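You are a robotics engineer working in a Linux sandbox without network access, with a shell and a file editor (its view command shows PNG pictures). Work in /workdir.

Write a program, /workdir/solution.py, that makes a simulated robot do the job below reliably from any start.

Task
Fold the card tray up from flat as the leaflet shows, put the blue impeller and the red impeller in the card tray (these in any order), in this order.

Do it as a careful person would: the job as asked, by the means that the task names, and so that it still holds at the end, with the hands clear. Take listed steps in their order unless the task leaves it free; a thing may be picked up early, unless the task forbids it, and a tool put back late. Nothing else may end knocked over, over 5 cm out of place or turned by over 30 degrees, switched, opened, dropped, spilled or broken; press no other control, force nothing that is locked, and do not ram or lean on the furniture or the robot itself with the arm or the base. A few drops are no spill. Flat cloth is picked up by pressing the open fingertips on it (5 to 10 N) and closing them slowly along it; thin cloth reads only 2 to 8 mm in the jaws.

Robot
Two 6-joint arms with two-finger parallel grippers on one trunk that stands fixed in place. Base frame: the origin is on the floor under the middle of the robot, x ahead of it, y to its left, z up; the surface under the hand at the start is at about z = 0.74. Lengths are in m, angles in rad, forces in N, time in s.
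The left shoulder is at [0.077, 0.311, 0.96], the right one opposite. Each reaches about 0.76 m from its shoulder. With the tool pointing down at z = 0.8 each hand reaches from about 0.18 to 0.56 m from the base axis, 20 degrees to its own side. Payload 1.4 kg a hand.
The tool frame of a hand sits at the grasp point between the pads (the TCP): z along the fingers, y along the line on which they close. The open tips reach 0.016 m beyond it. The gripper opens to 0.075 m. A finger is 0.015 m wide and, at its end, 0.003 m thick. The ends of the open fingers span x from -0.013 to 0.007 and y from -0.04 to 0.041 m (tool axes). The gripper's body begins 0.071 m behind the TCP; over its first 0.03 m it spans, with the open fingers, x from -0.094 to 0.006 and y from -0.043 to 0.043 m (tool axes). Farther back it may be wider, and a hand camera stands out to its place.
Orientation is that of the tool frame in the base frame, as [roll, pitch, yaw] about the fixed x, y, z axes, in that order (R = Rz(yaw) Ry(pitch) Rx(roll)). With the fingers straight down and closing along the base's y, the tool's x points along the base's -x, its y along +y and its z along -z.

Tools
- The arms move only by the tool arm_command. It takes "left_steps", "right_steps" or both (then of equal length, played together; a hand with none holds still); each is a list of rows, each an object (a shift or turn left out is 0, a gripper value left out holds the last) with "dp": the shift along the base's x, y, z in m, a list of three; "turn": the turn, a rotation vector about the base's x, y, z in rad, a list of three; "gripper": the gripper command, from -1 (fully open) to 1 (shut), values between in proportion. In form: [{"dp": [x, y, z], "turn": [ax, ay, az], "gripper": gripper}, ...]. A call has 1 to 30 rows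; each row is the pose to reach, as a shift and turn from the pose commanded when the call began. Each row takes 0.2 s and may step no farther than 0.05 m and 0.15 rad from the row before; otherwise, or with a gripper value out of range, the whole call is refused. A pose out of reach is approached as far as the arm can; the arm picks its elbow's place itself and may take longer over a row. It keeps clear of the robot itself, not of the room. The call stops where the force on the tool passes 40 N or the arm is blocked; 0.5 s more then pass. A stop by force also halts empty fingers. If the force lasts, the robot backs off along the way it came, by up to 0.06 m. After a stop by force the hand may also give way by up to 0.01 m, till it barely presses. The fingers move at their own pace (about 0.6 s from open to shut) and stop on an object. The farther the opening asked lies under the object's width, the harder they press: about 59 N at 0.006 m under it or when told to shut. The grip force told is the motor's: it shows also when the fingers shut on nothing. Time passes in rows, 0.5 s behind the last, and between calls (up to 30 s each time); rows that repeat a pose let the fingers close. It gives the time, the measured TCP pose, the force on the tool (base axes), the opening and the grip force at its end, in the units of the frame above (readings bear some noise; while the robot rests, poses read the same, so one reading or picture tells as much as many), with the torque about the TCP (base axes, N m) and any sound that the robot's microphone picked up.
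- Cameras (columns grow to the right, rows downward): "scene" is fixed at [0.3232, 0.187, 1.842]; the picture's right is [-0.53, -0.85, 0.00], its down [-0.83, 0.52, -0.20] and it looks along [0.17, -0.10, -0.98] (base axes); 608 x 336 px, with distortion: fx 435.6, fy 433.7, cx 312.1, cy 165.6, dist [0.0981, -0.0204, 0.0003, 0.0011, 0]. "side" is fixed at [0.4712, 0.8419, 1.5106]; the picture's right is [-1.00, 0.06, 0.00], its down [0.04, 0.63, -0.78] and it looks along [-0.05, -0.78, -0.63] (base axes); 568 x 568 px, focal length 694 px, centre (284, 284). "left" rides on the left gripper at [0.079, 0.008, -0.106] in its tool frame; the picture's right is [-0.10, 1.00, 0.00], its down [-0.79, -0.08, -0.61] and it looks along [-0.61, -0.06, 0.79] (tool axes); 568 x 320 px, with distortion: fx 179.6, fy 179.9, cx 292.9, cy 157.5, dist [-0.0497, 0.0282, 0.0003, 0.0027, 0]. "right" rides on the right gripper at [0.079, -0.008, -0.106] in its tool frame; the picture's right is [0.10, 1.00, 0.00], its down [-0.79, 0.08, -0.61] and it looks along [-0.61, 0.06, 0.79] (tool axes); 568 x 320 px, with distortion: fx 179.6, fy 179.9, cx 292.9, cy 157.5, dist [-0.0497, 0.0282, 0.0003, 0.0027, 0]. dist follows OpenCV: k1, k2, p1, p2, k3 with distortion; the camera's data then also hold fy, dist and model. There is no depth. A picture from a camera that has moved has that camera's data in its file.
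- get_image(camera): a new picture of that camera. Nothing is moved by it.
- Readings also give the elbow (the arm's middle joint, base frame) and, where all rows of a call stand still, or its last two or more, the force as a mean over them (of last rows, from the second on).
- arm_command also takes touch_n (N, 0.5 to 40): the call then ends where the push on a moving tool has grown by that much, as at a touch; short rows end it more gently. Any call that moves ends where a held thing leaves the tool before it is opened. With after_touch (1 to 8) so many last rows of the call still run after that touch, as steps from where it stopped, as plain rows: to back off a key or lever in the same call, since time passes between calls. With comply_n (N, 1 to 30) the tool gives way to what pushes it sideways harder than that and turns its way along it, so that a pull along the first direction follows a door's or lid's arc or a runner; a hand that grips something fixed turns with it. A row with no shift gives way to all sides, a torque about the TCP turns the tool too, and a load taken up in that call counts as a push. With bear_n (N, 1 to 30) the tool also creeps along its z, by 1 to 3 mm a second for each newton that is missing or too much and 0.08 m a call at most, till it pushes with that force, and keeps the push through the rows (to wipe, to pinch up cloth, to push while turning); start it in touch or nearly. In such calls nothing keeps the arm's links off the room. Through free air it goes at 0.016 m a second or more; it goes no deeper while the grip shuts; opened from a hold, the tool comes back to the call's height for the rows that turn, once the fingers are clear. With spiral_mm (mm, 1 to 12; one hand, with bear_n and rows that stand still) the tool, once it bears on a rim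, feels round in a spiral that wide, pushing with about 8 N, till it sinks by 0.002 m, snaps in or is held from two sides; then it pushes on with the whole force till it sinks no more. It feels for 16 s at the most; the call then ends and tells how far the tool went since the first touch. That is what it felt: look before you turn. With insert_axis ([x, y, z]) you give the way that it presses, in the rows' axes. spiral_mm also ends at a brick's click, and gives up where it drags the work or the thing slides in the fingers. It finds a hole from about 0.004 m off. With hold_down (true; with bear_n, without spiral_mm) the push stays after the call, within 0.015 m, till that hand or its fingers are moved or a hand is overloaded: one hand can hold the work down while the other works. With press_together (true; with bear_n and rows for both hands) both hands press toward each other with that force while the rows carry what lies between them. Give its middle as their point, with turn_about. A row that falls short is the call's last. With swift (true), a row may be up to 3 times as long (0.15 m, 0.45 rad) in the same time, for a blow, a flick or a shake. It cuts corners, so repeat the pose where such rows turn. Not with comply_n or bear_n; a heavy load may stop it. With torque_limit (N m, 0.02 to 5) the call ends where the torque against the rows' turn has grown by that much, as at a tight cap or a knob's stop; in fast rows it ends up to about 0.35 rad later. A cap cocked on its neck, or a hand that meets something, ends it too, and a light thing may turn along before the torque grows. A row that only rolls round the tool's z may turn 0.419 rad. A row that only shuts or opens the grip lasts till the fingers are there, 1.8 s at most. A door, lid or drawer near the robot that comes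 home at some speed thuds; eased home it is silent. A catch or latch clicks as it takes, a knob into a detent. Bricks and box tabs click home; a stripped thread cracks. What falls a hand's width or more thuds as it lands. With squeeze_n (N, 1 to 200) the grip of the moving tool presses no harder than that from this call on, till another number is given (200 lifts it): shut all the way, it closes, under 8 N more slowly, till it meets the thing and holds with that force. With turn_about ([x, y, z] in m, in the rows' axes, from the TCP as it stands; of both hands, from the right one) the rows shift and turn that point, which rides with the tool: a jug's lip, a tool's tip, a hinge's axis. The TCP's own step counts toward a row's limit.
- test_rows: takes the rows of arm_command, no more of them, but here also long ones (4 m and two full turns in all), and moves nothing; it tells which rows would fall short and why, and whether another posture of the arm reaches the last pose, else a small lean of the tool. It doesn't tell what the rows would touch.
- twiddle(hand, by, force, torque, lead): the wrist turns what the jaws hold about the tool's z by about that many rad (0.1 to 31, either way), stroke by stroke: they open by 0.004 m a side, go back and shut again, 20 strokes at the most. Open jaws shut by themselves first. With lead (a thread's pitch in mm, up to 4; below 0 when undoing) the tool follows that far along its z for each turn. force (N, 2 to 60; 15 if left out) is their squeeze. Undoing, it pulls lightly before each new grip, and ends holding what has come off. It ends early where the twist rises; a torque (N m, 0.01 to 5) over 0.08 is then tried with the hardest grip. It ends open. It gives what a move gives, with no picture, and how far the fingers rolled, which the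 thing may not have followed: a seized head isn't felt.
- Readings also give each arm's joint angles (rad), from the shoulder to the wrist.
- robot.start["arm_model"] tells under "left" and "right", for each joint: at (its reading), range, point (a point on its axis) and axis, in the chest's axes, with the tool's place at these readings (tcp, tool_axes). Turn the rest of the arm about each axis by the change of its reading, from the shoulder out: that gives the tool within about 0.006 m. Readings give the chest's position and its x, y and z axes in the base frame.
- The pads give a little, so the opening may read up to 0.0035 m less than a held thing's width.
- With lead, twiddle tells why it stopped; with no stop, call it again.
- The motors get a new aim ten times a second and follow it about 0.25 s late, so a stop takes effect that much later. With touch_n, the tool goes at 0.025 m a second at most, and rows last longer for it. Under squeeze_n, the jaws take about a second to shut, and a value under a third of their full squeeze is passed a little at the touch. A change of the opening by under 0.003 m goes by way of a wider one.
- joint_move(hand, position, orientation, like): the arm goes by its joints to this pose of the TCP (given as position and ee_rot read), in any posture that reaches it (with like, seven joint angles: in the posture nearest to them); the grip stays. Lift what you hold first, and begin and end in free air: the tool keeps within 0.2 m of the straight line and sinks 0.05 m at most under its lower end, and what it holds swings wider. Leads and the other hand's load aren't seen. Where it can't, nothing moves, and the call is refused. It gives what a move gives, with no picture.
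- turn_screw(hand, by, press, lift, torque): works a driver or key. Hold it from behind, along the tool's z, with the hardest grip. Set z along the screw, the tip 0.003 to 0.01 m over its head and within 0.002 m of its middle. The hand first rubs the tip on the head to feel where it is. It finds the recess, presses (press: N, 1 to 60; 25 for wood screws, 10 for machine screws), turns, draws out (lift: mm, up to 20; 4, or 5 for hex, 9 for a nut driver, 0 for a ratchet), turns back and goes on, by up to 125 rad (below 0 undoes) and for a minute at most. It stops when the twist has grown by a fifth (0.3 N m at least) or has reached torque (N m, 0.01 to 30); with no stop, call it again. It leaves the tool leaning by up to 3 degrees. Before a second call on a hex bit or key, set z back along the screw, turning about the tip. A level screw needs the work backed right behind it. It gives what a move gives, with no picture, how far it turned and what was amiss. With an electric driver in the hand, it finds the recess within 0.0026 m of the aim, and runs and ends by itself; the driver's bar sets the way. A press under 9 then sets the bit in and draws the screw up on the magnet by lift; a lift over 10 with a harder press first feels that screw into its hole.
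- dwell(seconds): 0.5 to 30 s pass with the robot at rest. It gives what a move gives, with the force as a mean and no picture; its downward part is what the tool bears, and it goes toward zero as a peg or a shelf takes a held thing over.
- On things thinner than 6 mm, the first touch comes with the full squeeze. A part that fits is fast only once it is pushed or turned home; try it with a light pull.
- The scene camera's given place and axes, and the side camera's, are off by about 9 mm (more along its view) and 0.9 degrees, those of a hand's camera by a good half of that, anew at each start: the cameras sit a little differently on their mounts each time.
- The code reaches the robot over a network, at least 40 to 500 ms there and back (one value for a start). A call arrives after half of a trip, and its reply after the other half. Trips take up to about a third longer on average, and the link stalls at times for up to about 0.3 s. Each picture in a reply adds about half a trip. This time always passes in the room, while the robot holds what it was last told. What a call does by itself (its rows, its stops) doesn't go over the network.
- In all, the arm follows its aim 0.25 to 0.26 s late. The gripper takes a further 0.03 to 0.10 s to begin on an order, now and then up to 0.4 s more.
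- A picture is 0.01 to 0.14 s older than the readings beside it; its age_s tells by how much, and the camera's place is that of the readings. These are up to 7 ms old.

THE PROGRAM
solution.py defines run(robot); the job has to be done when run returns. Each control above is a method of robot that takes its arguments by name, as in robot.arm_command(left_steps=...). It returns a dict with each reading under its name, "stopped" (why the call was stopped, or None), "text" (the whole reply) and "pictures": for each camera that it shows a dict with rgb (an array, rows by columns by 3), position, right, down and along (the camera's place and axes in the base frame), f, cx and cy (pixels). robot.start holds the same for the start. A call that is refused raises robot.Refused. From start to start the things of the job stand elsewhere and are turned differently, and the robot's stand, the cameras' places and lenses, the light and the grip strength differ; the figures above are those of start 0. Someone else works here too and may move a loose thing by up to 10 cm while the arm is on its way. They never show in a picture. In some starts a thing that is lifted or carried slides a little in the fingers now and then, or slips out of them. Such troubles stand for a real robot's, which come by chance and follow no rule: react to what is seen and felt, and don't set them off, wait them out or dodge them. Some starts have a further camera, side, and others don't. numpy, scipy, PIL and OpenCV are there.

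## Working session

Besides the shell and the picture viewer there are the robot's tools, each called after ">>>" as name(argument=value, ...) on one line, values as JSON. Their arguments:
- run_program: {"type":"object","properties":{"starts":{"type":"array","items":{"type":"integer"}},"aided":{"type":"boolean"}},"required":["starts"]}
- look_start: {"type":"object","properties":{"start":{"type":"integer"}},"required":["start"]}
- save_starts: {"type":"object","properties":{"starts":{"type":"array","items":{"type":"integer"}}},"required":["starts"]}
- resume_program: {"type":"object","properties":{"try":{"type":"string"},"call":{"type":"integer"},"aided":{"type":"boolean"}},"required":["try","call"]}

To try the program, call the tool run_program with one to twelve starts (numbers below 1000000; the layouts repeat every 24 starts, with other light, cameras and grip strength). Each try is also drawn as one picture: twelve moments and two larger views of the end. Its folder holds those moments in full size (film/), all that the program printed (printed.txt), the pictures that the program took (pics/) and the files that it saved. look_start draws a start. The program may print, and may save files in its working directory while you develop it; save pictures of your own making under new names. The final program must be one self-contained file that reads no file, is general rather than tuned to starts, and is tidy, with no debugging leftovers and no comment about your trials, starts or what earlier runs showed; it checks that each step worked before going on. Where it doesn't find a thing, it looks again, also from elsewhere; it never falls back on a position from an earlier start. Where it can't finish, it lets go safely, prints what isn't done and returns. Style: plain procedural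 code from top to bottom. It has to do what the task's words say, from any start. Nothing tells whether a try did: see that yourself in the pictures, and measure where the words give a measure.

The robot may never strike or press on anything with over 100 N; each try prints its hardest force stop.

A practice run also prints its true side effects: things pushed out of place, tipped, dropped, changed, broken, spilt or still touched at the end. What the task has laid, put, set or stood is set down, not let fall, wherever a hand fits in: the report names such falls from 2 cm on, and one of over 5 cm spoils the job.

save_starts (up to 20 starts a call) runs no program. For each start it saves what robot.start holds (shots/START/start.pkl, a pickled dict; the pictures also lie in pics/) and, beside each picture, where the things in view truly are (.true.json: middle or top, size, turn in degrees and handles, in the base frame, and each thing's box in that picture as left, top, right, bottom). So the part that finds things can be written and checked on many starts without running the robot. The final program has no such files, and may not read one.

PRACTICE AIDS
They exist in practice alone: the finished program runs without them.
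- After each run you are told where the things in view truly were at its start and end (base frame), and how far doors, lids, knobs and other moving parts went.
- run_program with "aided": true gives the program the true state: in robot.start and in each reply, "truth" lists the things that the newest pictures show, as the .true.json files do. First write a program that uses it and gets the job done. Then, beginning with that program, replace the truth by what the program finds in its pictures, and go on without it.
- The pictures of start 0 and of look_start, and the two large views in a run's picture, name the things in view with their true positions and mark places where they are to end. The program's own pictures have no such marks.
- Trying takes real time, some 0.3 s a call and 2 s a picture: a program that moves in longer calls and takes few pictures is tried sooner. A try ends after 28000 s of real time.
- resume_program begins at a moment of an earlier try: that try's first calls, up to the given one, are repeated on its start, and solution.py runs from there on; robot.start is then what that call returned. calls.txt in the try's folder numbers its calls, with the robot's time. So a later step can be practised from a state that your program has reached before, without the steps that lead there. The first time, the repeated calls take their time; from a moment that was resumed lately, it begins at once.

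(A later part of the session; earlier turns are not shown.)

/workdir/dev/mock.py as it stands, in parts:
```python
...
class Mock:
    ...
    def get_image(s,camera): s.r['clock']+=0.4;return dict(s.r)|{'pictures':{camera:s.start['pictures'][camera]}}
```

View /workdir/v/a.png

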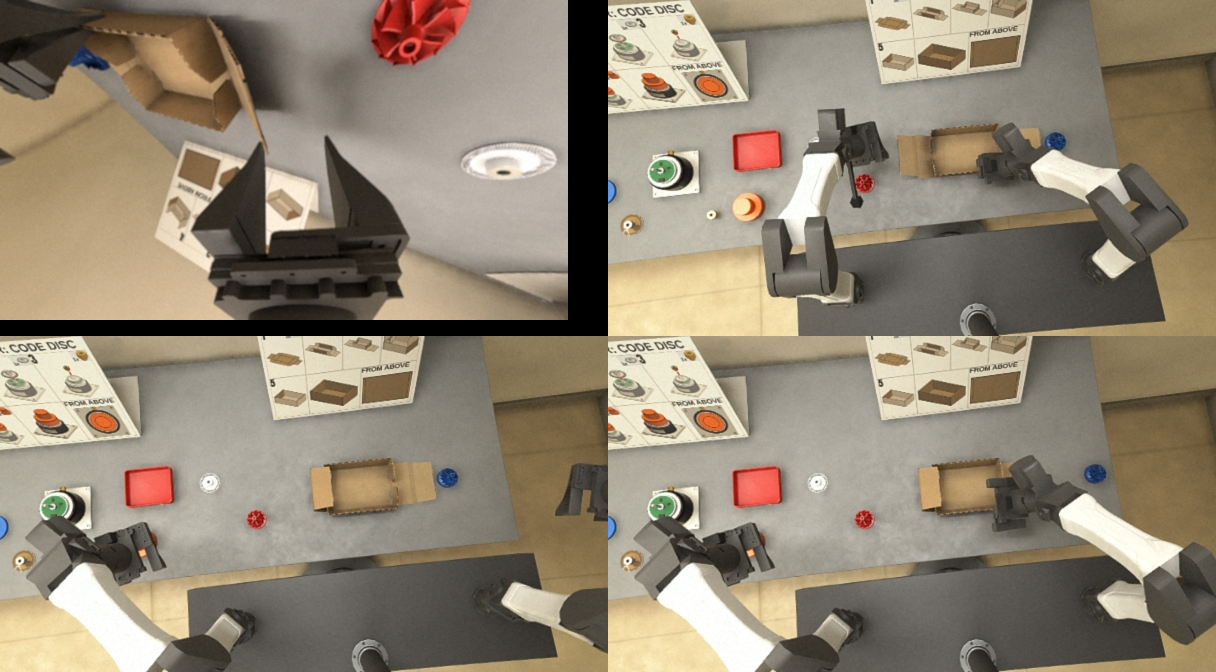

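```bash
cd /workdir; cp solution.py bak/solution_067.py; cat > solution.py <<'EOF'
def run(robot):
    print(robot.start['text'][:1500])
    for c in ('side', 'scene', 'left', 'right'):
        robot.get_image(camera=c)
EOF
```

```text
(no output)
```

>>> resume_program(try="067_start7204", call=278)

```text
start 7204: the program ran to its end; ended at 434 s after 4 calls; force stops 1, the hardest at 40 N; side effects: sample tray front is still touched; sample tray left side is still touched; sample tray left inner is still touched; picture: runs/068_start7204/film.png
truly, at the start (base frame, m): card tray middle [0.446, 0.0, 0.741], turned -103.0 degrees; blue impeller middle [0.395, -0.302, 0.763], turned -53.0 degrees; card tray inside top [0.45, -0.001, 0.743], turned -103.0 degrees; red impeller middle [0.335, 0.263, 0.763], turned 154.0 degrees; scrap tray middle [0.465, 0.56, 0.752], turned -90.0 degrees; new disc middle [0.46, 0.39, 0.748], turned -82.0 degrees; card tray right front ear middle [0.331, -0.099, 0.741], turned to 0.0 degrees (shut 90.0, open 0.0); card tray front wall middle [0.357, 0.02, 0.741], turned to 0.0 degrees (shut 90.0, open 0.0); card tray right outer wall middle [0.417, -0.124, 0.741], turned to 0.0 degrees (shut 90.0, open 0.0); card tray right wall top middle [0.409, -0.156, 0.741], turned to 0.0 degrees (shut 90.0, open 0.0); card tray right inner wall middle [0.402, -0.187, 0.741], turned to 0.0 degrees (shut 90.0, open 0.0); card tray right back ear middle [0.505, -0.14, 0.741], turned to 0.0 degrees (shut 90.0, open 0.0); card tray left front ear middle [0.387, 0.139, 0.741], turned to 0.0 degrees (shut 90.0, open 0.0); card tray back wall middle [0.534, -0.021, 0.741], turned to 0.0 degrees (shut 90.0, open 0.0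); card tray left outer wall middle [0.475, 0.124, 0.741], turned to 0.0 degrees (shut 90.0, open 0.0); card tray left inner wall middle [0.489, 0.186, 0.741], turned to 0.0 degrees (shut 90.0, open 0.0)
truly, at the end (base frame, m): card tray middle [0.394, -0.043, 0.742], turned -92.0 degrees; blue impeller middle [0.395, -0.302, 0.763], turned -53.0 degrees; card tray inside top [0.398, -0.044, 0.743], turned -92.0 degrees; red impeller middle [0.335, 0.263, 0.763], turned 154.0 degrees; card tray left wall top middle [0.397, 0.051, 0.802], turned to 66.5 degrees (shut 90.0, open 0.0); card tray left inner wall middle [0.397, 0.048, 0.774], turned to 113.4 degrees (shut 90.0, open 0.0); card tray left outer wall middle [0.397, 0.055, 0.771], turned to 90.4 degrees (shut 90.0, open 0.0); card tray left front ear middle [0.362, 0.053, 0.771], turned to 90.0 degrees (shut 90.0, open 0.0); card tray left back ear middle [0.433, 0.05, 0.772], turned to 90.0 degrees (shut 90.0, open 0.0); card tray right front ear middle [0.355, -0.14, 0.771], turned to 84.4 degrees (shut 90.0, open 0.0); card tray front wall middle [0.331, -0.041, 0.771], turned to 87.0 degrees (shut 90.0, open 0.0); card tray right outer wall middle [0.39, -0.171, 0.742], turned to 0.8 degrees (shut 90.0, open 0.0); card tray right back ear middle [0.427, -0.143, 0.771], turned to 83.4 degrees (shut 90.0, open 0.0); card tray back wall middle [0.458, -0.046, 0.771], turned to 86.1 degrees (shut 90.0, open 0.0); card tray right wall top middle [0.389, -0.203, 0.742], turned to 1.2 degrees (shut 90.0, open 0.0); card tray right inner wall middle [0.388, -0.235, 0.744], turned to 1.1 degrees (shut 90.0, open 0.0)
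truly, parts that move: card tray right front ear turns from 90 (shut) to 0 (open) degrees: 0 at the start, 0 to 157.6 on the way, 84.4 at the end; card tray front wall turns from 90 (shut) to 0 (open) degrees: 0 at the start, 0 to 128.6 on the way, 87 at the end; card tray right outer wall turns from 90 (shut) to 0 (open) degrees: 0 at the start, 0 to 3.5 on the way, 0.8 at the end; card tray right wall top turns from 90 (shut) to 0 (open) degrees: 0 at the start, 0 to 1.3 on the way, 1.2 at the end; card tray right inner wall turns from 90 (shut) to 0 (open) degrees: 0 at the start, 0 to 1.1 on the way, 1.1 at the end; card tray right back ear turns from 90 (shut) to 0 (open) degrees: 0 at the start, -31 to 157.1 on the way, 83.4 at the end; card tray left front ear turns from 90 (shut) to 0 (open) degrees: 0 at the start, 0 to 156.2 on the way, 90 at the end; card tray back wall turns from 90 (shut) to 0 (open) degrees: 0 at the start, -0.1 to 149.5 on the way, 86.1 at the end
clock: 433.8
left_position: [0.3946, 0.0461, 0.7902]
left_ee_rot: [2.965, 0.297, -3.093]
left_ft_force: [-1.5, 4.5, 2.0]
left_wrist_torque: [-1.25, -0.21, -0.34]
left_finger_gap: 0.0126
left_finger_force: 51.0
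left_joint angles: [0.709, 0.773, 0.0, 1.515, 0.761, 1.902, 0.77]
left_elbow: [0.2151, 0.167, 1.1488]
right_position: [0.3251, -0.0966, 0.7846]
right_ee_rot: [-3.077, 0.553, -1.59]
right_ft_force: [-1.1, -2.6, 4.1]
right_wrist_torque: [0.46, -0.54, -0.11]
right_finger_gap: 0.0023
right_finger_force: 51.0
right_joint angles: [0.546, 0.33, 0.0, 2.346, 0.087, 1.15, -0.906]
right_elbow: [0.15, -0.2451, 1.21]
left joints allow a turn about the tool's z of: [0.873, -1.222]
chest position: [-0.0001, -0.0, 0.9601]
chest axes: [[1.0, 0.0, 0.0002], [0.0, 1.0, 0.0], [-0.0002, 0.0, 1.0]]
stops so far: 3, the hardest at 40 N
stopped in row 8 (right hand): the force on the tool passed its limit at 40 N (the readings are from after the stop); the commanded pose is now the measured one
```

```bash
cd /workdir; cp bak/solution_067.py solution.py; md5sum solution.py; ls runs | tail -2; ls runs/068*/pics | tail -12
```

```text
495453461621950c1ecb83c0b8ec77d4  solution.py
067_start9606
068_start7204
319_side.json
319_side.png
320_scene.json
320_scene.png
321_left.json
321_left.png
322_right.json
322_right.png
```

```bash
cd /workdir; python3 - <<'EOF'
from PIL import Image
d='runs/068_start7204/pics/'
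W=Image.new('RGB',(1176,656))
W.paste(Image.open(d+'319_side.png').convert('RGB'),(0,0))
W.paste(Image.open(d+'320_scene.png').convert('RGB'),(568,0))
W.paste(Image.open(d+'322_right.png').convert('RGB'),(568,336))
W.save('v/a.png')
EOF
```

```text
(no output)
```

View /workdir/v/a.png

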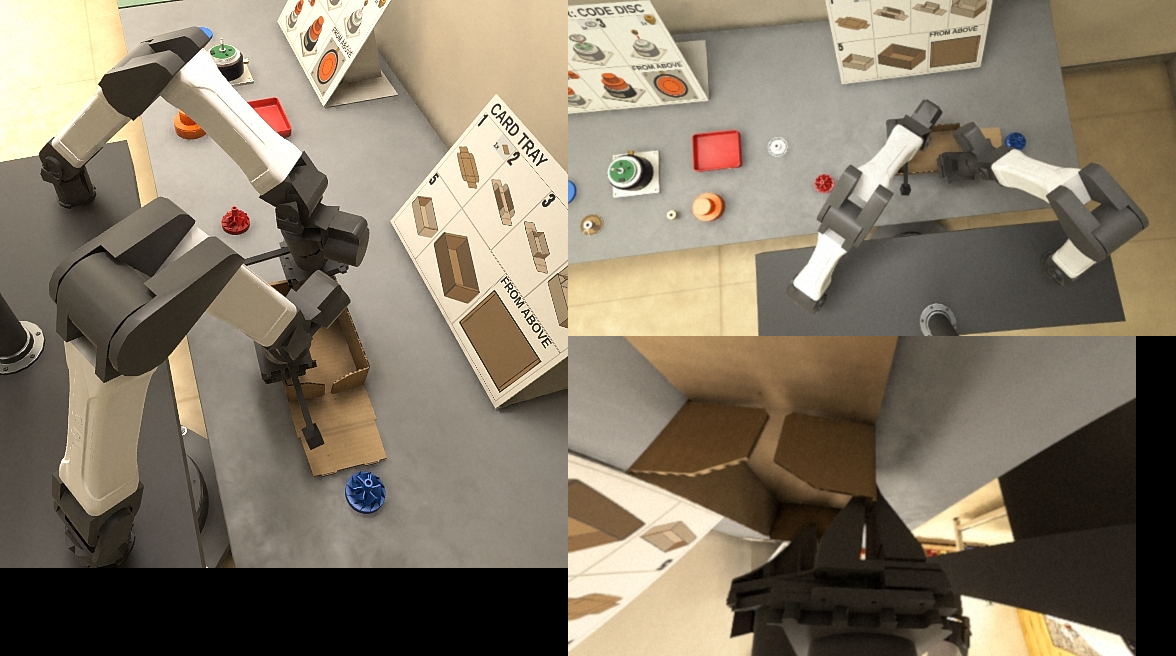

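```bash
cd /workdir && md5sum solution.py bak/solution_067.py && wc -l solution.py && ls
```

```text
495453461621950c1ecb83c0b8ec77d4  solution.py
495453461621950c1ecb83c0b8ec77d4  bak/solution_067.py
2016 solution.py
bak
cache
dev
mont.py
pics
runs
shots
solution.py
src
start0
v
```

>>> run_program(starts=[2412,3613,4814,6015,7216,8417,9618,10819,12020,13221,14422,15623])

```text
start 2412: the program ran to its end; ended at 760 s after 391 calls; force stops 0; side effects: none; picture: runs/069_start2412/film.png
truly, at the start (base frame, m): card tray middle [0.477, -0.06, 0.741], turned -78.0 degrees; blue impeller middle [0.53, -0.318, 0.763], turned -35.0 degrees; card tray inside top [0.481, -0.059, 0.743], turned -78.0 degrees; red impeller middle [0.344, 0.274, 0.763], turned 62.0 degrees; card tray left front ear middle [0.366, 0.042, 0.741], turned to 0.0 degrees (shut 90.0, open 0.0); card tray left inner wall middle [0.439, 0.128, 0.741], turned to 0.0 degrees (shut 90.0, open 0.0); card tray left wall top middle [0.445, 0.097, 0.741], turned to 0.0 degrees (shut 90.0, open 0.0); card tray left outer wall middle [0.452, 0.065, 0.741], turned to 0.0 degrees (shut 90.0, open 0.0); card tray front wall middle [0.389, -0.078, 0.741], turned to 0.0 degrees (shut 90.0, open 0.0); card tray left back ear middle [0.54, 0.078, 0.741], turned to 0.0 degrees (shut 90.0, open 0.0); card tray back wall middle [0.566, -0.042, 0.741], turned to 0.0 degrees (shut 90.0, open 0.0); new disc middle [0.51, 0.34, 0.748], turned -82.0 degrees; card tray right front ear middle [0.415, -0.197, 0.741], turned to 0.0 degrees (shut 90.0, open 0.0); card tray right outer wall middle [0.503, -0.185, 0.741], turned to 0.0 degrees (shut 90.0, open 0.0); card tray right wall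 top middle [0.509, -0.216, 0.741], turned to 0.0 degrees (shut 90.0, open 0.0); card tray right inner wall middle [0.516, -0.248, 0.741], turned to 0.0 degrees (shut 90.0, open 0.0)
truly, at the end (base frame, m): card tray middle [0.387, -0.05, 0.741], turned -88.0 degrees; blue impeller middle [0.385, -0.089, 0.766], turned -36.0 degrees; card tray inside top [0.391, -0.05, 0.743], turned -88.0 degrees; red impeller middle [0.384, -0.012, 0.766], turned 62.0 degrees; scrap tray middle [0.515, 0.51, 0.752], turned -90.0 degrees; new disc middle [0.51, 0.34, 0.748], turned -82.0 degrees; card tray right wall top middle [0.39, -0.145, 0.8], turned to 80.4 degrees (shut 90.0, open 0.0); card tray right front ear middle [0.355, -0.146, 0.77], turned to 89.5 degrees (shut 90.0, open 0.0); card tray right outer wall middle [0.39, -0.148, 0.771], turned to 89.6 degrees (shut 90.0, open 0.0); card tray right inner wall middle [0.39, -0.141, 0.772], turned to 98.8 degrees (shut 90.0, open 0.0); card tray right back ear middle [0.426, -0.144, 0.771], turned to 89.5 degrees (shut 90.0, open 0.0)
truly, parts that move: card tray left front ear turns from 90 (shut) to 0 (open) degrees: 0 at the start, 0 to 156.5 on the way, 89.5 at the end; card tray left inner wall turns from 90 (shut) to 0 (open) degrees: 0 at the start, 0 to 120.1 on the way, 98.4 at the end; card tray left wall top turns from 90 (shut) to 0 (open) degrees: 0 at the start, 0 to 99.2 on the way, 80.8 at the end; card tray left outer wall turns from 90 (shut) to 0 (open) degrees: 0 at the start, 0 to 90.4 on the way, 89.6 at the end; card tray front wall turns from 90 (shut) to 0 (open) degrees: 0 at the start, 0 to 129.1 on the way, 87.5 at the end; card tray left back ear turns from 90 (shut) to 0 (open) degrees: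 0 at the start, -28.1 to 156.7 on the way, 89.5 at the end; card tray back wall turns from 90 (shut) to 0 (open) degrees: 0 at the start, 0 to 148.7 on the way, 85.9 at the end; card tray right front ear turns from 90 (shut) to 0 (open) degrees: 0 at the start, 0 to 157 on the way, 89.5 at the end

start 3613: the program ran to its end; ended at 607 s after 362 calls; force stops 0; side effects: none; picture: runs/069_start3613/film.png
truly, at the start (base frame, m): card tray middle [0.445, -0.006, 0.741], turned -123.0 degrees; blue impeller middle [0.297, -0.379, 0.763], turned 115.0 degrees; card tray inside top [0.448, -0.009, 0.743], turned -123.0 degrees; red impeller middle [0.601, 0.207, 0.763], turned 100.0 degrees; card tray front wall middle [0.369, 0.043, 0.741], turned to 0.0 degrees (shut 90.0, open 0.0); card tray right inner wall middle [0.34, -0.167, 0.741], turned to 0.0 degrees (shut 90.0, open 0.0); card tray left front ear middle [0.437, 0.145, 0.741], turned to 0.0 degrees (shut 90.0, open 0.0); card tray right wall top middle [0.357, -0.14, 0.741], turned to 0.0 degrees (shut 90.0, open 0.0); card tray right front ear middle [0.303, -0.06, 0.741], turned to 0.0 degrees (shut 90.0, open 0.0); card tray right outer wall middle [0.375, -0.113, 0.741], turned to 0.0 degrees (shut 90.0, open 0.0); card tray right back ear middle [0.452, -0.158, 0.741], turned to 0.0 degrees (shut 90.0, open 0.0); card tray left outer wall middle [0.515, 0.1, 0.741], turned to 0.0 degrees (shut 90.0, open 0.0); card tray left wall top middle [0.532, 0.127, 0.741], turned to 0.0 degrees (shut 90.0, open 0.0); card tray left inner wall middle [0.55, 0.154, 0.741], turned to 0.0 degrees (shut 90.0, open 0.0); card tray back wall middle [0.52, -0.056, 0.741], turned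 to 0.0 degrees (shut 90.0, open 0.0); card tray left back ear middle [0.586, 0.047, 0.741], turned to 0.0 degrees (shut 90.0, open 0.0)
truly, at the end (base frame, m): card tray middle [0.381, 0.007, 0.741], turned -92.0 degrees; blue impeller middle [0.378, -0.032, 0.766], turned 114.0 degrees; card tray inside top [0.385, 0.007, 0.743], turned -92.0 degrees; red impeller middle [0.378, 0.047, 0.766], turned 100.0 degrees; card tray left wall top middle [0.385, 0.102, 0.8], turned to 80.4 degrees (shut 90.0, open 0.0); card tray left front ear middle [0.35, 0.104, 0.77], turned to 89.5 degrees (shut 90.0, open 0.0)
truly, parts that move: card tray front wall turns from 90 (shut) to 0 (open) degrees: 0 at the start, 0 to 128.4 on the way, 89.3 at the end; card tray right inner wall turns from 90 (shut) to 0 (open) degrees: 0 at the start, 0 to 121.1 on the way, 98 at the end; card tray left front ear turns from 90 (shut) to 0 (open) degrees: 0 at the start, 0 to 155.2 on the way, 89.5 at the end; card tray right wall top turns from 90 (shut) to 0 (open) degrees: 0 at the start, 0 to 99.3 on the way, 81.3 at the end; card tray right front ear turns from 90 (shut) to 0 (open) degrees: 0 at the start, 0 to 156 on the way, 89.5 at the end; card tray right outer wall turns from 90 (shut) to 0 (open) degrees: 0 at the start, -2 to 90.5 on the way, 89.6 at the end; card tray right back ear turns from 90 (shut) to 0 (open) degrees: 0 at the start, -29.8 to 160.7 on the way, 89.5 at the end; card tray left outer wall turns from 90 (shut) to 0 (open) degrees: 0 at the start, 0 to 90.5 on the way, 89.6 at the end

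start 4814: the program ran to its end; ended at 615 s after 382 calls; force stops 0; side effects: none; picture: runs/069_start4814/film.png
truly, at the start (base frame, m): card tray middle [0.482, 0.01, 0.741], turned -131.0 degrees; blue impeller middle [0.483, -0.455, 0.763], turned 60.0 degrees; card tray inside top [0.485, 0.007, 0.743], turned -131.0 degrees; red impeller middle [0.744, 0.315, 0.763], turned 53.0 degrees; card tray left front ear middle [0.494, 0.161, 0.741], turned to 0.0 degrees (shut 90.0, open 0.0); card tray right inner wall middle [0.356, -0.135, 0.741], turned to 0.0 degrees (shut 90.0, open 0.0)
truly, at the end (base frame, m): card tray middle [0.375, -0.004, 0.741], turned -97.0 degrees; blue impeller middle [0.363, -0.046, 0.766], turned 60.0 degrees; card tray inside top [0.379, -0.004, 0.743], turned -97.0 degrees; red impeller middle [0.38, 0.034, 0.766], turned 53.0 degrees; card tray left front ear middle [0.352, 0.095, 0.77], turned to 89.5 degrees (shut 90.0, open 0.0); card tray left wall top middle [0.387, 0.091, 0.8], turned to 79.3 degrees (shut 90.0, open 0.0)
truly, parts that move: card tray left front ear turns from 90 (shut) to 0 (open) degrees: 0 at the start, 0 to 157 on the way, 89.5 at the end; card tray right inner wall turns from 90 (shut) to 0 (open) degrees: 0 at the start, 0 to 120.8 on the way, 97.2 at the end; card tray front wall turns from 90 (shut) to 0 (open) degrees: 0 at the start, 0 to 127.9 on the way, 88 at the end; card tray right front ear turns from 90 (shut) to 0 (open) degrees: 0 at the start, 0 to 155.1 on the way, 89.5 at the end; card tray right outer wall turns from 90 (shut) to 0 (open) degrees: 0 at the start, 0 to 90.5 on the way, 89.5 at the end; card tray left outer wall turns from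 90 (shut) to 0 (open) degrees: 0 at the start, 0 to 90.5 on the way, 89.6 at the end; card tray back wall turns from 90 (shut) to 0 (open) degrees: 0 at the start, 0 to 148.5 on the way, 85.9 at the end; card tray right wall top turns from 90 (shut) to 0 (open) degrees: 0 at the start, 0 to 98.6 on the way, 82 at the end

start 6015: the program ran to its end; ended at 671 s after 349 calls; force stops 0; side effects: none; picture: runs/069_start6015/film.png
truly, at the start (base frame, m): card tray middle [0.442, -0.092, 0.741], turned -93.0 degrees; blue impeller middle [0.607, -0.235, 0.763], turned -73.0 degrees; card tray inside top [0.446, -0.092, 0.743], turned -93.0 degrees; red impeller middle [0.328, 0.302, 0.763], turned 150.0 degrees; card tray left front ear middle [0.359, 0.034, 0.741], turned to 0.0 degrees (shut 90.0, open 0.0); card tray left inner wall middle [0.451, 0.1, 0.741], turned to 0.0 degrees (shut 90.0, open 0.0); card tray left wall top middle [0.45, 0.068, 0.741], turned to 0.0 degrees (shut 90.0, open 0.0); card tray left outer wall middle [0.448, 0.036, 0.741], turned to 0.0 degrees (shut 90.0, open 0.0); card tray front wall middle [0.352, -0.088, 0.741], turned to 0.0 degrees (shut 90.0, open 0.0); card tray left back ear middle [0.537, 0.026, 0.741], turned to 0.0 degrees (shut 90.0, open 0.0); card tray right inner wall middle [0.433, -0.283, 0.741], turned to 0.0 degrees (shut 90.0, open 0.0); card tray back wall middle [0.533, -0.096, 0.741], turned to 0.0 degrees (shut 90.0, open 0.0); card tray right front ear middle [0.347, -0.21, 0.741], turned to 0.0 degrees (shut 90.0, open 0.0); card tray right wall top middle [0.435, -0.251, 0.741], turned to 0.0 degrees (shut 90.0, open 0.0); card tray right outer wall middle [0.436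, -0.219, 0.741], turned to 0.0 degrees (shut 90.0, open 0.0); new disc middle [0.51, 0.44, 0.748], turned -82.0 degrees
truly, at the end (base frame, m): card tray middle [0.369, -0.024, 0.741], turned -89.0 degrees; blue impeller middle [0.373, -0.057, 0.766], turned -73.0 degrees; card tray inside top [0.373, -0.024, 0.743], turned -89.0 degrees; red impeller middle [0.364, 0.016, 0.766], turned 150.0 degrees; new disc middle [0.51, 0.44, 0.748], turned -82.0 degrees; scrap tray middle [0.515, 0.61, 0.752], turned -90.0 degrees; card tray right wall top middle [0.371, -0.119, 0.8], turned to 79.6 degrees (shut 90.0, open 0.0); card tray right front ear middle [0.335, -0.12, 0.77], turned to 89.5 degrees (shut 90.0, open 0.0); card tray right outer wall middle [0.371, -0.123, 0.771], turned to 89.6 degrees (shut 90.0, open 0.0); card tray right inner wall middle [0.371, -0.116, 0.772], turned to 100.0 degrees (shut 90.0, open 0.0)
truly, parts that move: card tray left front ear turns from 90 (shut) to 0 (open) degrees: 0 at the start, 0 to 154.4 on the way, 89.5 at the end; card tray left inner wall turns from 90 (shut) to 0 (open) degrees: 0 at the start, 0 to 121.2 on the way, 99.1 at the end; card tray left wall top turns from 90 (shut) to 0 (open) degrees: 0 at the start, -0.1 to 98.1 on the way, 80.1 at the end; card tray left outer wall turns from 90 (shut) to 0 (open) degrees: 0 at the start, 0 to 90.5 on the way, 89.6 at the end; card tray front wall turns from 90 (shut) to 0 (open) degrees: 0 at the start, 0 to 129.4 on the way, 88 at the end; card tray left back ear turns from 90 (shut) to 0 (open) degrees: 0 at the start, -32.8 to 154.2 on the way, 89.5 at the end; card tray right inner wall turns from 90 (shut) to 0 (open) degrees: 0 at the start, 0 to 121.7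 on the way, 100 at the end; card tray back wall turns from 90 (shut) to 0 (open) degrees: 0 at the start, 0 to 149.9 on the way, 85.9 at the end

start 7216: the program ran to its end; ended at 668 s after 396 calls; force stops 1, the hardest at 40 N; side effects: none; picture: runs/069_start7216/film.png
truly, at the start (base frame, m): card tray middle [0.452, 0.013, 0.741], turned 90.0 degrees; blue impeller middle [0.731, -0.324, 0.763], turned 85.0 degrees; card tray inside top [0.448, 0.013, 0.743], turned 90.0 degrees; red impeller middle [0.301, 0.288, 0.763], turned 134.0 degrees; card tray right back ear middle [0.362, 0.135, 0.741], turned to 0.0 degrees (shut 90.0, open 0.0); card tray back wall middle [0.361, 0.012, 0.741], turned to 0.0 degrees (shut 90.0, open 0.0); card tray right outer wall middle [0.451, 0.141, 0.741], turned to 0.0 degrees (shut 90.0, open 0.0); card tray right wall top middle [0.451, 0.173, 0.741], turned to 0.0 degrees (shut 90.0, open 0.0); card tray right inner wall middle [0.45, 0.205, 0.741], turned to 0.0 degrees (shut 90.0, open 0.0); card tray right front ear middle [0.54, 0.136, 0.741], turned to 0.0 degrees (shut 90.0, open 0.0); card tray left back ear middle [0.363, -0.11, 0.741], turned to 0.0 degrees (shut 90.0, open 0.0); card tray front wall middle [0.542, 0.014, 0.741], turned to 0.0 degrees (shut 90.0, open 0.0); card tray left outer wall middle [0.453, -0.114, 0.741], turned to 0.0 degrees (shut 90.0, open 0.0); card tray left wall top middle [0.453, -0.147, 0.741], turned to 0.0 degrees (shut 90.0, open 0.0); new disc middle [0.46, 0.39, 0.748], turned -82.0 degrees; card tray left front ear middle [0.542, -0.109, 0.741], turned to 0.0 degrees (shut 90.0, open 0.0)
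truly, at the end (base frame, m): card tray middle [0.375, -0.002, 0.741], turned 93.0 degrees; blue impeller middle [0.374, -0.044, 0.766], turned 85.0 degrees; card tray inside top [0.371, -0.002, 0.743], turned 93.0 degrees; red impeller middle [0.373, 0.034, 0.766], turned 135.0 degrees; new disc middle [0.46, 0.39, 0.748], turned -82.0 degrees; scrap tray middle [0.465, 0.56, 0.752], turned -90.0 degrees; card tray right wall top middle [0.37, 0.094, 0.8], turned to 80.7 degrees (shut 90.0, open 0.0); card tray left wall top middle [0.379, -0.097, 0.8], turned to 80.6 degrees (shut 90.0, open 0.0)
truly, parts that move: card tray right back ear turns from 90 (shut) to 0 (open) degrees: 0 at the start, 0 to 156.9 on the way, 89.5 at the end; card tray back wall turns from 90 (shut) to 0 (open) degrees: 0 at the start, 0 to 128.9 on the way, 88.4 at the end; card tray right outer wall turns from 90 (shut) to 0 (open) degrees: 0 at the start, 0 to 90.5 on the way, 89.6 at the end; card tray right wall top turns from 90 (shut) to 0 (open) degrees: 0 at the start, -0.1 to 98.9 on the way, 80.7 at the end; card tray right inner wall turns from 90 (shut) to 0 (open) degrees: 0 at the start, -0.1 to 121.1 on the way, 99 at the end; card tray right front ear turns from 90 (shut) to 0 (open) degrees: 0 at the start, -30.8 to 156.7 on the way, 89.5 at the end; card tray left back ear turns from 90 (shut) to 0 (open) degrees: 0 at the start, 0 to 157.8 on the way, 89.5 at the end; card tray front wall turns from 90 (shut) to 0 (open) degrees: 0 at the start, 0 to 149.4 on the way, 85.9 at the end

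start 8417: the program ran to its end; ended at 659 s after 348 calls; force stops 0; side effects: none; picture: runs/069_start8417/film.png
truly, at the start (base frame, m): card tray middle [0.395, -0.074, 0.741], turned -111.0 degrees; blue impeller middle [0.283, -0.308, 0.763], turned 122.0 degrees; card tray inside top [0.399, -0.076, 0.743], turned -111.0 degrees; red impeller middle [0.581, 0.302, 0.763], turned 15.0 degrees; card tray right inner wall middle [0.328, -0.254, 0.741], turned to 0.0 degrees (shut 90.0, open 0.0); card tray right wall top middle [0.339, -0.224, 0.741], turned to 0.0 degrees (shut 90.0, open 0.0); card tray right back ear middle [0.436, -0.22, 0.741], turned to 0.0 degrees (shut 90.0, open 0.0); card tray right outer wall middle [0.351, -0.194, 0.741], turned to 0.0 degrees (shut 90.0, open 0.0); card tray right front ear middle [0.269, -0.158, 0.741], turned to 0.0 degrees (shut 90.0, open 0.0); card tray back wall middle [0.48, -0.106, 0.741], turned to 0.0 degrees (shut 90.0, open 0.0); card tray front wall middle [0.311, -0.043, 0.741], turned to 0.0 degrees (shut 90.0, open 0.0); leaflet middle [0.673, -0.277, 0.873], turned -138.0 degrees; card tray left back ear middle [0.522, 0.009, 0.741], turned to 0.0 degrees (shut 90.0, open 0.0); card tray left outer wall middle [0.44, 0.045, 0.741], turned to 0.0 degrees (shut 90.0, open 0.0); card tray left front ear middle [0.355, 0.071, 0.741], turned to 0.0 degrees (shut 90.0, open 0.0); card tray left wall top middle [0.452, 0.075, 0.741], turned to 0.0 degrees (shut 90.0, open 0.0)
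truly, at the end (base frame, m): card tray middle [0.365, 0.007, 0.741], turned -94.0 degrees; blue impeller middle [0.361, -0.032, 0.766], turned 122.0 degrees; card tray inside top [0.369, 0.007, 0.743], turned -94.0 degrees; red impeller middle [0.365, 0.047, 0.766], turned 15.0 degrees; card tray right wall top middle [0.359, -0.088, 0.8], turned to 81.2 degrees (shut 90.0, open 0.0); card tray left wall top middle [0.372, 0.102, 0.8], turned to 79.3 degrees (shut 90.0, open 0.0); card tray left front ear middle [0.337, 0.105, 0.77], turned to 89.5 degrees (shut 90.0, open 0.0)
truly, parts that move: card tray right inner wall turns from 90 (shut) to 0 (open) degrees: 0 at the start, 0 to 120.9 on the way, 98 at the end; card tray right wall top turns from 90 (shut) to 0 (open) degrees: 0 at the start, 0 to 99.3 on the way, 81.2 at the end; card tray right back ear turns from 90 (shut) to 0 (open) degrees: 0 at the start, -32.9 to 157.1 on the way, 89.5 at the end; card tray right outer wall turns from 90 (shut) to 0 (open) degrees: 0 at the start, -2 to 90.5 on the way, 89.6 at the end; card tray right front ear turns from 90 (shut) to 0 (open) degrees: 0 at the start, 0 to 156.6 on the way, 89.5 at the end; card tray back wall turns from 90 (shut) to 0 (open) degrees: 0 at the start, 0 to 149.9 on the way, 86 at the end; card tray front wall turns from 90 (shut) to 0 (open) degrees: 0 at the start, 0 to 128 on the way, 88.3 at the end; card tray left back ear turns from 90 (shut) to 0 (open) degrees: 0 at the start, -32.9 to 155 on the way, 89.5 at the end

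start 9618: the program ran to its end; ended at 538 s after 354 calls; force stops 0; side effects: none; picture: runs/069_start9618/film.png
truly, at the start (base frame, m): card tray middle [0.465, -0.081, 0.741], turned -101.0 degrees; blue impeller middle [0.463, -0.419, 0.763], turned 83.0 degrees; card tray inside top [0.469, -0.081, 0.743], turned -101.0 degrees; red impeller middle [0.602, 0.221, 0.763], turned -93.0 degrees; card tray right inner wall middle [0.427, -0.269, 0.741], turned to 0.0 degrees (shut 90.0, open 0.0); card tray right wall top middle [0.434, -0.237, 0.741], turned to 0.0 degrees (shut 90.0, open 0.0); card tray right front ear middle [0.354, -0.183, 0.741], turned to 0.0 degrees (shut 90.0, open 0.0); card tray right outer wall middle [0.44, -0.206, 0.741], turned to 0.0 degrees (shut 90.0, open 0.0); card tray left inner wall middle [0.503, 0.107, 0.741], turned to 0.0 degrees (shut 90.0, open 0.0); card tray left front ear middle [0.402, 0.057, 0.741], turned to 0.0 degrees (shut 90.0, open 0.0)
truly, at the end (base frame, m): card tray middle [0.376, -0.042, 0.741], turned -81.0 degrees; blue impeller middle [0.382, -0.077, 0.766], turned 83.0 degrees; card tray inside top [0.38, -0.041, 0.743], turned -81.0 degrees; red impeller middle [0.365, -0.002, 0.766], turned -93.0 degrees; card tray right front ear middle [0.355, -0.142, 0.771], turned to 89.5 degrees (shut 90.0, open 0.0); card tray right wall top middle [0.391, -0.136, 0.8], turned to 80.5 degrees (shut 90.0, open 0.0); card tray right outer wall middle [0.392, -0.139, 0.771], turned to 89.5 degrees (shut 90.0, open 0.0); card tray right inner wall middle [0.391, -0.132, 0.772], turned to 98.7 degrees (shut 90.0, open 0.0)
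truly, parts that move: card tray right inner wall turns from 90 (shut) to 0 (open) degrees: 0 at the start, -0.1 to 121.3 on the way, 98.7 at the end; card tray right wall top turns from 90 (shut) to 0 (open) degrees: 0 at the start, -0.1 to 95.8 on the way, 80.5 at the end; card tray right front ear turns from 90 (shut) to 0 (open) degrees: 0 at the start, 0 to 158 on the way, 89.5 at the end; card tray right outer wall turns from 90 (shut) to 0 (open) degrees: 0 at the start, -1.9 to 90.5 on the way, 89.5 at the end; card tray left inner wall turns from 90 (shut) to 0 (open) degrees: 0 at the start, 0 to 120.9 on the way, 99.7 at the end; card tray left front ear turns from 90 (shut) to 0 (open) degrees: 0 at the start, 0 to 157.6 on the way, 89.5 at the end; card tray front wall turns from 90 (shut) to 0 (open) degrees: 0 at the start, 0 to 129 on the way, 85 at the end; card tray left outer wall turns from 90 (shut) to 0 (open) degrees: 0 at the start, 0 to 90.4 on the way, 89.6 at the end

start 10819: the program ran to its end; ended at 672 s after 351 calls; force stops 0; side effects: none; picture: runs/069_start10819/film.png
truly, at the start (base frame, m): card tray middle [0.402, -0.048, 0.741], turned 16.0 degrees; blue impeller middle [0.248, -0.28, 0.763], turned -23.0 degrees; card tray inside top [0.401, -0.044, 0.743], turned 16.0 degrees; red impeller middle [0.642, 0.224, 0.763], turned 149.0 degrees; card tray left front ear middle [0.31, -0.168, 0.741], turned to 0.0 degrees (shut 90.0, open 0.0); card tray left outer wall middle [0.28, -0.084, 0.741], turned to 0.0 degrees (shut 90.0, open 0.0); card tray left wall top middle [0.249, -0.093, 0.741], turned to 0.0 degrees (shut 90.0, open 0.0); card tray left inner wall middle [0.219, -0.102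, 0.741], turned to 0.0 degrees (shut 90.0, open 0.0); card tray front wall middle [0.428, -0.135, 0.741], turned to 0.0 degrees (shut 90.0, open 0.0); card tray left back ear middle [0.26, 0.003, 0.741], turned to 0.0 degrees (shut 90.0, open 0.0); card tray back wall middle [0.377, 0.039, 0.741], turned to 0.0 degrees (shut 90.0, open 0.0); card tray right front ear middle [0.545, -0.099, 0.741], turned to 0.0 degrees (shut 90.0, open 0.0); card tray right outer wall middle [0.525, -0.012, 0.741], turned to 0.0 degrees (shut 90.0, open 0.0); card tray right back ear middle [0.494, 0.072, 0.741], turned to 0.0 degrees (shut 90.0, open 0.0); card tray right wall top middle [0.556, -0.002, 0.741], turned to 0.0 degrees (shut 90.0, open 0.0); card tray right inner wall middle [0.586, 0.007, 0.741], turned to 0.0 degrees (shut 90.0, open 0.0)
truly, at the end (base frame, m): card tray middle [0.37, -0.018, 0.741], turned 93.0 degrees; blue impeller middle [0.369, -0.057, 0.766], turned -24.0 degrees; card tray inside top [0.366, -0.018, 0.743], turned 93.0 degrees; red impeller middle [0.363, 0.019, 0.766], turned 148.0 degrees; card tray left wall top middle [0.375, -0.113, 0.8], turned to 80.5 degrees (shut 90.0, open 0.0); card tray left back ear middle [0.34, -0.115, 0.77], turned to 89.5 degrees (shut 90.0, open 0.0); card tray left outer wall middle [0.375, -0.116, 0.771], turned to 89.6 degrees (shut 90.0, open 0.0); card tray left inner wall middle [0.375, -0.109, 0.772], turned to 98.7 degrees (shut 90.0, open 0.0)
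truly, parts that move: card tray left front ear turns from 90 (shut) to 0 (open) degrees: 0 at the start, -23.1 to 157.6 on the way, 89.5 at the end; card tray left outer wall turns from 90 (shut) to 0 (open) degrees: 0 at the start, -1.9 to 90.5 on the way, 89.6 at the end; card tray left wall top turns from 90 (shut) to 0 (open) degrees: 0 at the start, 0 to 99 on the way, 80.5 at the end; card tray left inner wall turns from 90 (shut) to 0 (open) degrees: 0 at the start, 0 to 121.1 on the way, 98.7 at the end; card tray front wall turns from 90 (shut) to 0 (open) degrees: 0 at the start, 0 to 146.6 on the way, 85.8 at the end; card tray left back ear turns from 90 (shut) to 0 (open) degrees: 0 at the start, 0 to 157.7 on the way, 89.5 at the end; card tray back wall turns from 90 (shut) to 0 (open) degrees: 0 at the start, 0 to 128.7 on the way, 87.6 at the end; card tray right front ear turns from 90 (shut) to 0 (open) degrees: 0 at the start, -23.1 to 156.1 on the way, 89.5 at the end

start 12020: the program ran to its end; ended at 705 s after 396 calls; force stops 0; side effects: none; picture: runs/069_start12020/film.png
truly, at the start (base frame, m): card tray middle [0.482, 0.004, 0.741], turned 34.0 degrees; blue impeller middle [0.47, -0.383, 0.763], turned -75.0 degrees; card tray inside top [0.48, 0.007, 0.743], turned 34.0 degrees; red impeller middle [0.654, 0.272, 0.763], turned -131.0 degrees; card tray left inner wall middle [0.323, -0.102, 0.741], turned to 0.0 degrees (shut 90.0, open 0.0); card tray left front ear middle [0.43, -0.138, 0.741], turned to 0.0 degrees (shut 90.0, open 0.0); card tray left wall top middle [0.349, -0.085, 0.741], turned to 0.0 degrees (shut 90.0, open 0.0); card tray left outer wall middle [0.376, -0.067, 0.741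], turned to 0.0 degrees (shut 90.0, open 0.0); card tray left back ear middle [0.331, 0.01, 0.741], turned to 0.0 degrees (shut 90.0, open 0.0); card tray front wall middle [0.533, -0.072, 0.741], turned to 0.0 degrees (shut 90.0, open 0.0); card tray back wall middle [0.432, 0.079, 0.741], turned to 0.0 degrees (shut 90.0, open 0.0); leaflet middle [0.728, -0.141, 0.873], turned -123.0 degrees; card tray right front ear middle [0.633, -0.003, 0.741], turned to 0.0 degrees (shut 90.0, open 0.0); card tray right outer wall middle [0.588, 0.075, 0.741], turned to 0.0 degrees (shut 90.0, open 0.0); card tray right back ear middle [0.534, 0.146, 0.741], turned to 0.0 degrees (shut 90.0, open 0.0); card tray right wall top middle [0.615, 0.093, 0.741], turned to 0.0 degrees (shut 90.0, open 0.0)
truly, at the end (base frame, m): card tray middle [0.367, 0.009, 0.741], turned 91.0 degrees; blue impeller middle [0.366, -0.03, 0.766], turned -75.0 degrees; card tray inside top [0.363, 0.009, 0.743], turned 91.0 degrees; red impeller middle [0.363, 0.047, 0.766], turned -131.0 degrees; card tray right wall top middle [0.366, 0.104, 0.8], turned to 80.5 degrees (shut 90.0, open 0.0); card tray right back ear middle [0.331, 0.104, 0.77], turned to 89.5 degrees (shut 90.0, open 0.0); card tray right outer wall middle [0.366, 0.108, 0.771], turned to 89.6 degrees (shut 90.0, open 0.0)
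truly, parts that move: card tray left inner wall turns from 90 (shut) to 0 (open) degrees: 0 at the start, 0 to 120.8 on the way, 98.1 at the end; card tray left front ear turns from 90 (shut) to 0 (open) degrees: 0 at the start, -26.1 to 155.6 on the way, 89.5 at the end; card tray left wall top turns from 90 (shut) to 0 (open) degrees: 0 at the start, 0 to 99.1 on the way, 81.1 at the end; card tray left outer wall turns from 90 (shut) to 0 (open) degrees: 0 at the start, -1.9 to 90.5 on the way, 89.6 at the end; card tray left back ear turns from 90 (shut) to 0 (open) degrees: 0 at the start, 0 to 154.3 on the way, 89.5 at the end; card tray front wall turns from 90 (shut) to 0 (open) degrees: 0 at the start, 0 to 147.5 on the way, 86 at the end; card tray back wall turns from 90 (shut) to 0 (open) degrees: 0 at the start, 0 to 128 on the way, 89 at the end; card tray right front ear turns from 90 (shut) to 0 (open) degrees: 0 at the start, -26.1 to 158.4 on the way, 89.5 at the end

start 13221: the program ran to its end; ended at 607 s after 373 calls; force stops 1, the hardest at 40 N; side effects: none; picture: runs/069_start13221/film.png
truly, at the start (base frame, m): card tray middle [0.496, 0.022, 0.741], turned -147.0 degrees; blue impeller middle [0.317, -0.255, 0.763], turned -8.0 degrees; card tray inside top [0.498, 0.019, 0.743], turned -147.0 degrees; red impeller middle [0.621, 0.252, 0.763], turned 114.0 degrees; card tray right inner wall middle [0.336, -0.082, 0.741], turned to 0.0 degrees (shut 90.0, open 0.0); card tray right back ear middle [0.442, -0.119, 0.741], turned to 0.0 degrees (shut 90.0, open 0.0); card tray right wall top middle [0.362, -0.065, 0.741], turned to 0.0 degrees (shut 90.0, open 0.0); card tray right outer wall middle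 [0.389, -0.047, 0.741], turned to 0.0 degrees (shut 90.0, open 0.0); card tray right front ear middle [0.345, 0.03, 0.741], turned to 0.0 degrees (shut 90.0, open 0.0); card tray back wall middle [0.546, -0.054, 0.741], turned to 0.0 degrees (shut 90.0, open 0.0); card tray front wall middle [0.446, 0.098, 0.741], turned to 0.0 degrees (shut 90.0, open 0.0); leaflet middle [0.704, -0.213, 0.873], turned -137.0 degrees; card tray left back ear middle [0.647, 0.014, 0.741], turned to 0.0 degrees (shut 90.0, open 0.0); card tray left outer wall middle [0.603, 0.092, 0.741], turned to 0.0 degrees (shut 90.0, open 0.0); card tray left front ear middle [0.55, 0.164, 0.741], turned to 0.0 degrees (shut 90.0, open 0.0)
truly, at the end (base frame, m): card tray middle [0.403, 0.008, 0.741], turned -97.0 degrees; blue impeller middle [0.394, -0.034, 0.766], turned -9.0 degrees; card tray inside top [0.407, 0.008, 0.743], turned -97.0 degrees; red impeller middle [0.403, 0.046, 0.766], turned 114.0 degrees; card tray left front ear middle [0.38, 0.107, 0.77], turned to 89.5 degrees (shut 90.0, open 0.0)
truly, parts that move: card tray right inner wall turns from 90 (shut) to 0 (open) degrees: 0 at the start, 0 to 121.4 on the way, 98.7 at the end; card tray right back ear turns from 90 (shut) to 0 (open) degrees: 0 at the start, -25.1 to 154.4 on the way, 89.5 at the end; card tray right wall top turns from 90 (shut) to 0 (open) degrees: 0 at the start, 0 to 99 on the way, 80.5 at the end; card tray right outer wall turns from 90 (shut) to 0 (open) degrees: 0 at the start, 0 to 90.5 on the way, 89.6 at the end; card tray right front ear turns from 90 (shut) to 0 (open) degrees: 0 at the start, 0 to 154.3 on the way, 89.5 at the end; card tray back wall turns from 90 (shut) to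 0 (open) degrees: 0 at the start, 0 to 147.3 on the way, 85.8 at the end; card tray front wall turns from 90 (shut) to 0 (open) degrees: 0 at the start, 0 to 129.1 on the way, 88.2 at the end; card tray left back ear turns from 90 (shut) to 0 (open) degrees: 0 at the start, -25.1 to 156.3 on the way, 89.5 at the end

start 14422: the program ran to its end; ended at 693 s after 350 calls; force stops 0; side effects: none; picture: runs/069_start14422/film.png
truly, at the start (base frame, m): card tray middle [0.47, -0.105, 0.741], turned 24.0 degrees; blue impeller middle [0.432, -0.331, 0.763], turned -133.0 degrees; card tray inside top [0.468, -0.101, 0.743], turned 24.0 degrees; red impeller middle [0.638, 0.167, 0.763], turned -35.0 degrees; card tray left wall top middle [0.324, -0.169, 0.741], turned to 0.0 degrees (shut 90.0, open 0.0); card tray left outer wall middle [0.353, -0.156, 0.741], turned to 0.0 degrees (shut 90.0, open 0.0); card tray left inner wall middle [0.295, -0.182, 0.741], turned to 0.0 degrees (shut 90.0, open 0.0); card tray left front ear middle [0.394, -0.236, 0.741], turned to 0.0 degrees (shut 90.0, open 0.0); card tray left back ear middle [0.322, -0.072, 0.741], turned to 0.0 degrees (shut 90.0, open 0.0); card tray front wall middle [0.506, -0.188, 0.741], turned to 0.0 degrees (shut 90.0, open 0.0); card tray back wall middle [0.434, -0.022, 0.741], turned to 0.0 degrees (shut 90.0, open 0.0); card tray right outer wall middle [0.587, -0.054, 0.741], turned to 0.0 degrees (shut 90.0, open 0.0); card tray right front ear middle [0.618, -0.138, 0.741], turned to 0.0 degrees (shut 90.0, open 0.0); card tray right back ear middle [0.546, 0.026, 0.741], turned to 0.0 degrees (shut 90.0, open 0.0); card tray right wall top middle [0.617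, -0.041, 0.741], turned to 0.0 degrees (shut 90.0, open 0.0); leaflet middle [0.676, -0.356, 0.873], turned -135.0 degrees
truly, at the end (base frame, m): card tray middle [0.36, -0.073, 0.741], turned 87.0 degrees; blue impeller middle [0.351, -0.112, 0.766], turned -133.0 degrees; card tray inside top [0.356, -0.073, 0.743], turned 87.0 degrees; red impeller middle [0.357, -0.037, 0.766], turned -35.0 degrees; card tray left wall top middle [0.354, -0.168, 0.8], turned to 80.0 degrees (shut 90.0, open 0.0); card tray left back ear middle [0.32, -0.166, 0.77], turned to 89.5 degrees (shut 90.0, open 0.0); card tray left outer wall middle [0.354, -0.171, 0.771], turned to 89.6 degrees (shut 90.0, open 0.0); card tray left inner wall middle [0.355, -0.164, 0.772], turned to 99.3 degrees (shut 90.0, open 0.0); card tray left front ear middle [0.39, -0.17, 0.771], turned to 89.5 degrees (shut 90.0, open 0.0)
truly, parts that move: card tray left wall top turns from 90 (shut) to 0 (open) degrees: 0 at the start, -0.1 to 97.8 on the way, 80 at the end; card tray left outer wall turns from 90 (shut) to 0 (open) degrees: 0 at the start, 0 to 90.5 on the way, 89.6 at the end; card tray left inner wall turns from 90 (shut) to 0 (open) degrees: 0 at the start, 0 to 121.4 on the way, 99.3 at the end; card tray left front ear turns from 90 (shut) to 0 (open) degrees: 0 at the start, -23.6 to 157.1 on the way, 89.5 at the end; card tray left back ear turns from 90 (shut) to 0 (open) degrees: 0 at the start, 0 to 155.9 on the way, 89.5 at the end; card tray front wall turns from 90 (shut) to 0 (open) degrees: 0 at the start, 0 to 146.8 on the way, 86.1 at the end; card tray back wall turns from 90 (shut) to 0 (open) degrees: 0 at the start, 0 to 128.7 on the way, 88.8 at the end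; card tray right outer wall turns from 90 (shut) to 0 (open) degrees: 0 at the start, 0 to 90.5 on the way, 89.6 at the end

start 15623: the program ran to its end; ended at 658 s after 408 calls; force stops 0; side effects: none; picture: runs/069_start15623/film.png
truly, at the start (base frame, m): card tray middle [0.466, 0.061, 0.741], turned -166.0 degrees; blue impeller middle [0.566, -0.395, 0.763], turned -88.0 degrees; card tray inside top [0.467, 0.057, 0.743], turned -166.0 degrees; red impeller middle [0.68, 0.333, 0.763], turned -51.0 degrees
truly, at the end (base frame, m): card tray middle [0.362, 0.009, 0.741], turned -93.0 degrees; blue impeller middle [0.356, -0.031, 0.766], turned -90.0 degrees; card tray inside top [0.366, 0.009, 0.743], turned -93.0 degrees; red impeller middle [0.364, 0.047, 0.766], turned -53.0 degrees; card tray left wall top middle [0.368, 0.104, 0.8], turned to 80.3 degrees (shut 90.0, open 0.0); card tray left front ear middle [0.333, 0.106, 0.77], turned to 89.5 degrees (shut 90.0, open 0.0)
truly, parts that move: card tray right front ear turns from 90 (shut) to 0 (open) degrees: 0 at the start, 0 to 157 on the way, 89.5 at the end; card tray right outer wall turns from 90 (shut) to 0 (open) degrees: 0 at the start, -1.7 to 90.5 on the way, 89.6 at the end; card tray front wall turns from 90 (shut) to 0 (open) degrees: 0 at the start, 0 to 129.6 on the way, 88.6 at the end; card tray right wall top turns from 90 (shut) to 0 (open) degrees: 0 at the start, 0 to 98.7 on the way, 80.7 at the end; card tray right inner wall turns from 90 (shut) to 0 (open) degrees: 0 at the start, 0 to 120.7 on the way, 98.5 at the end; card tray right back ear turns from 90 (shut) to 0 (open) degrees: 0 at the start, -22.3 to 155.2 on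 the way, 89.5 at the end; card tray back wall turns from 90 (shut) to 0 (open) degrees: 0 at the start, 0 to 146.3 on the way, 85.7 at the end; card tray left front ear turns from 90 (shut) to 0 (open) degrees: 0 at the start, 0 to 156.4 on the way, 89.5 at the end
```

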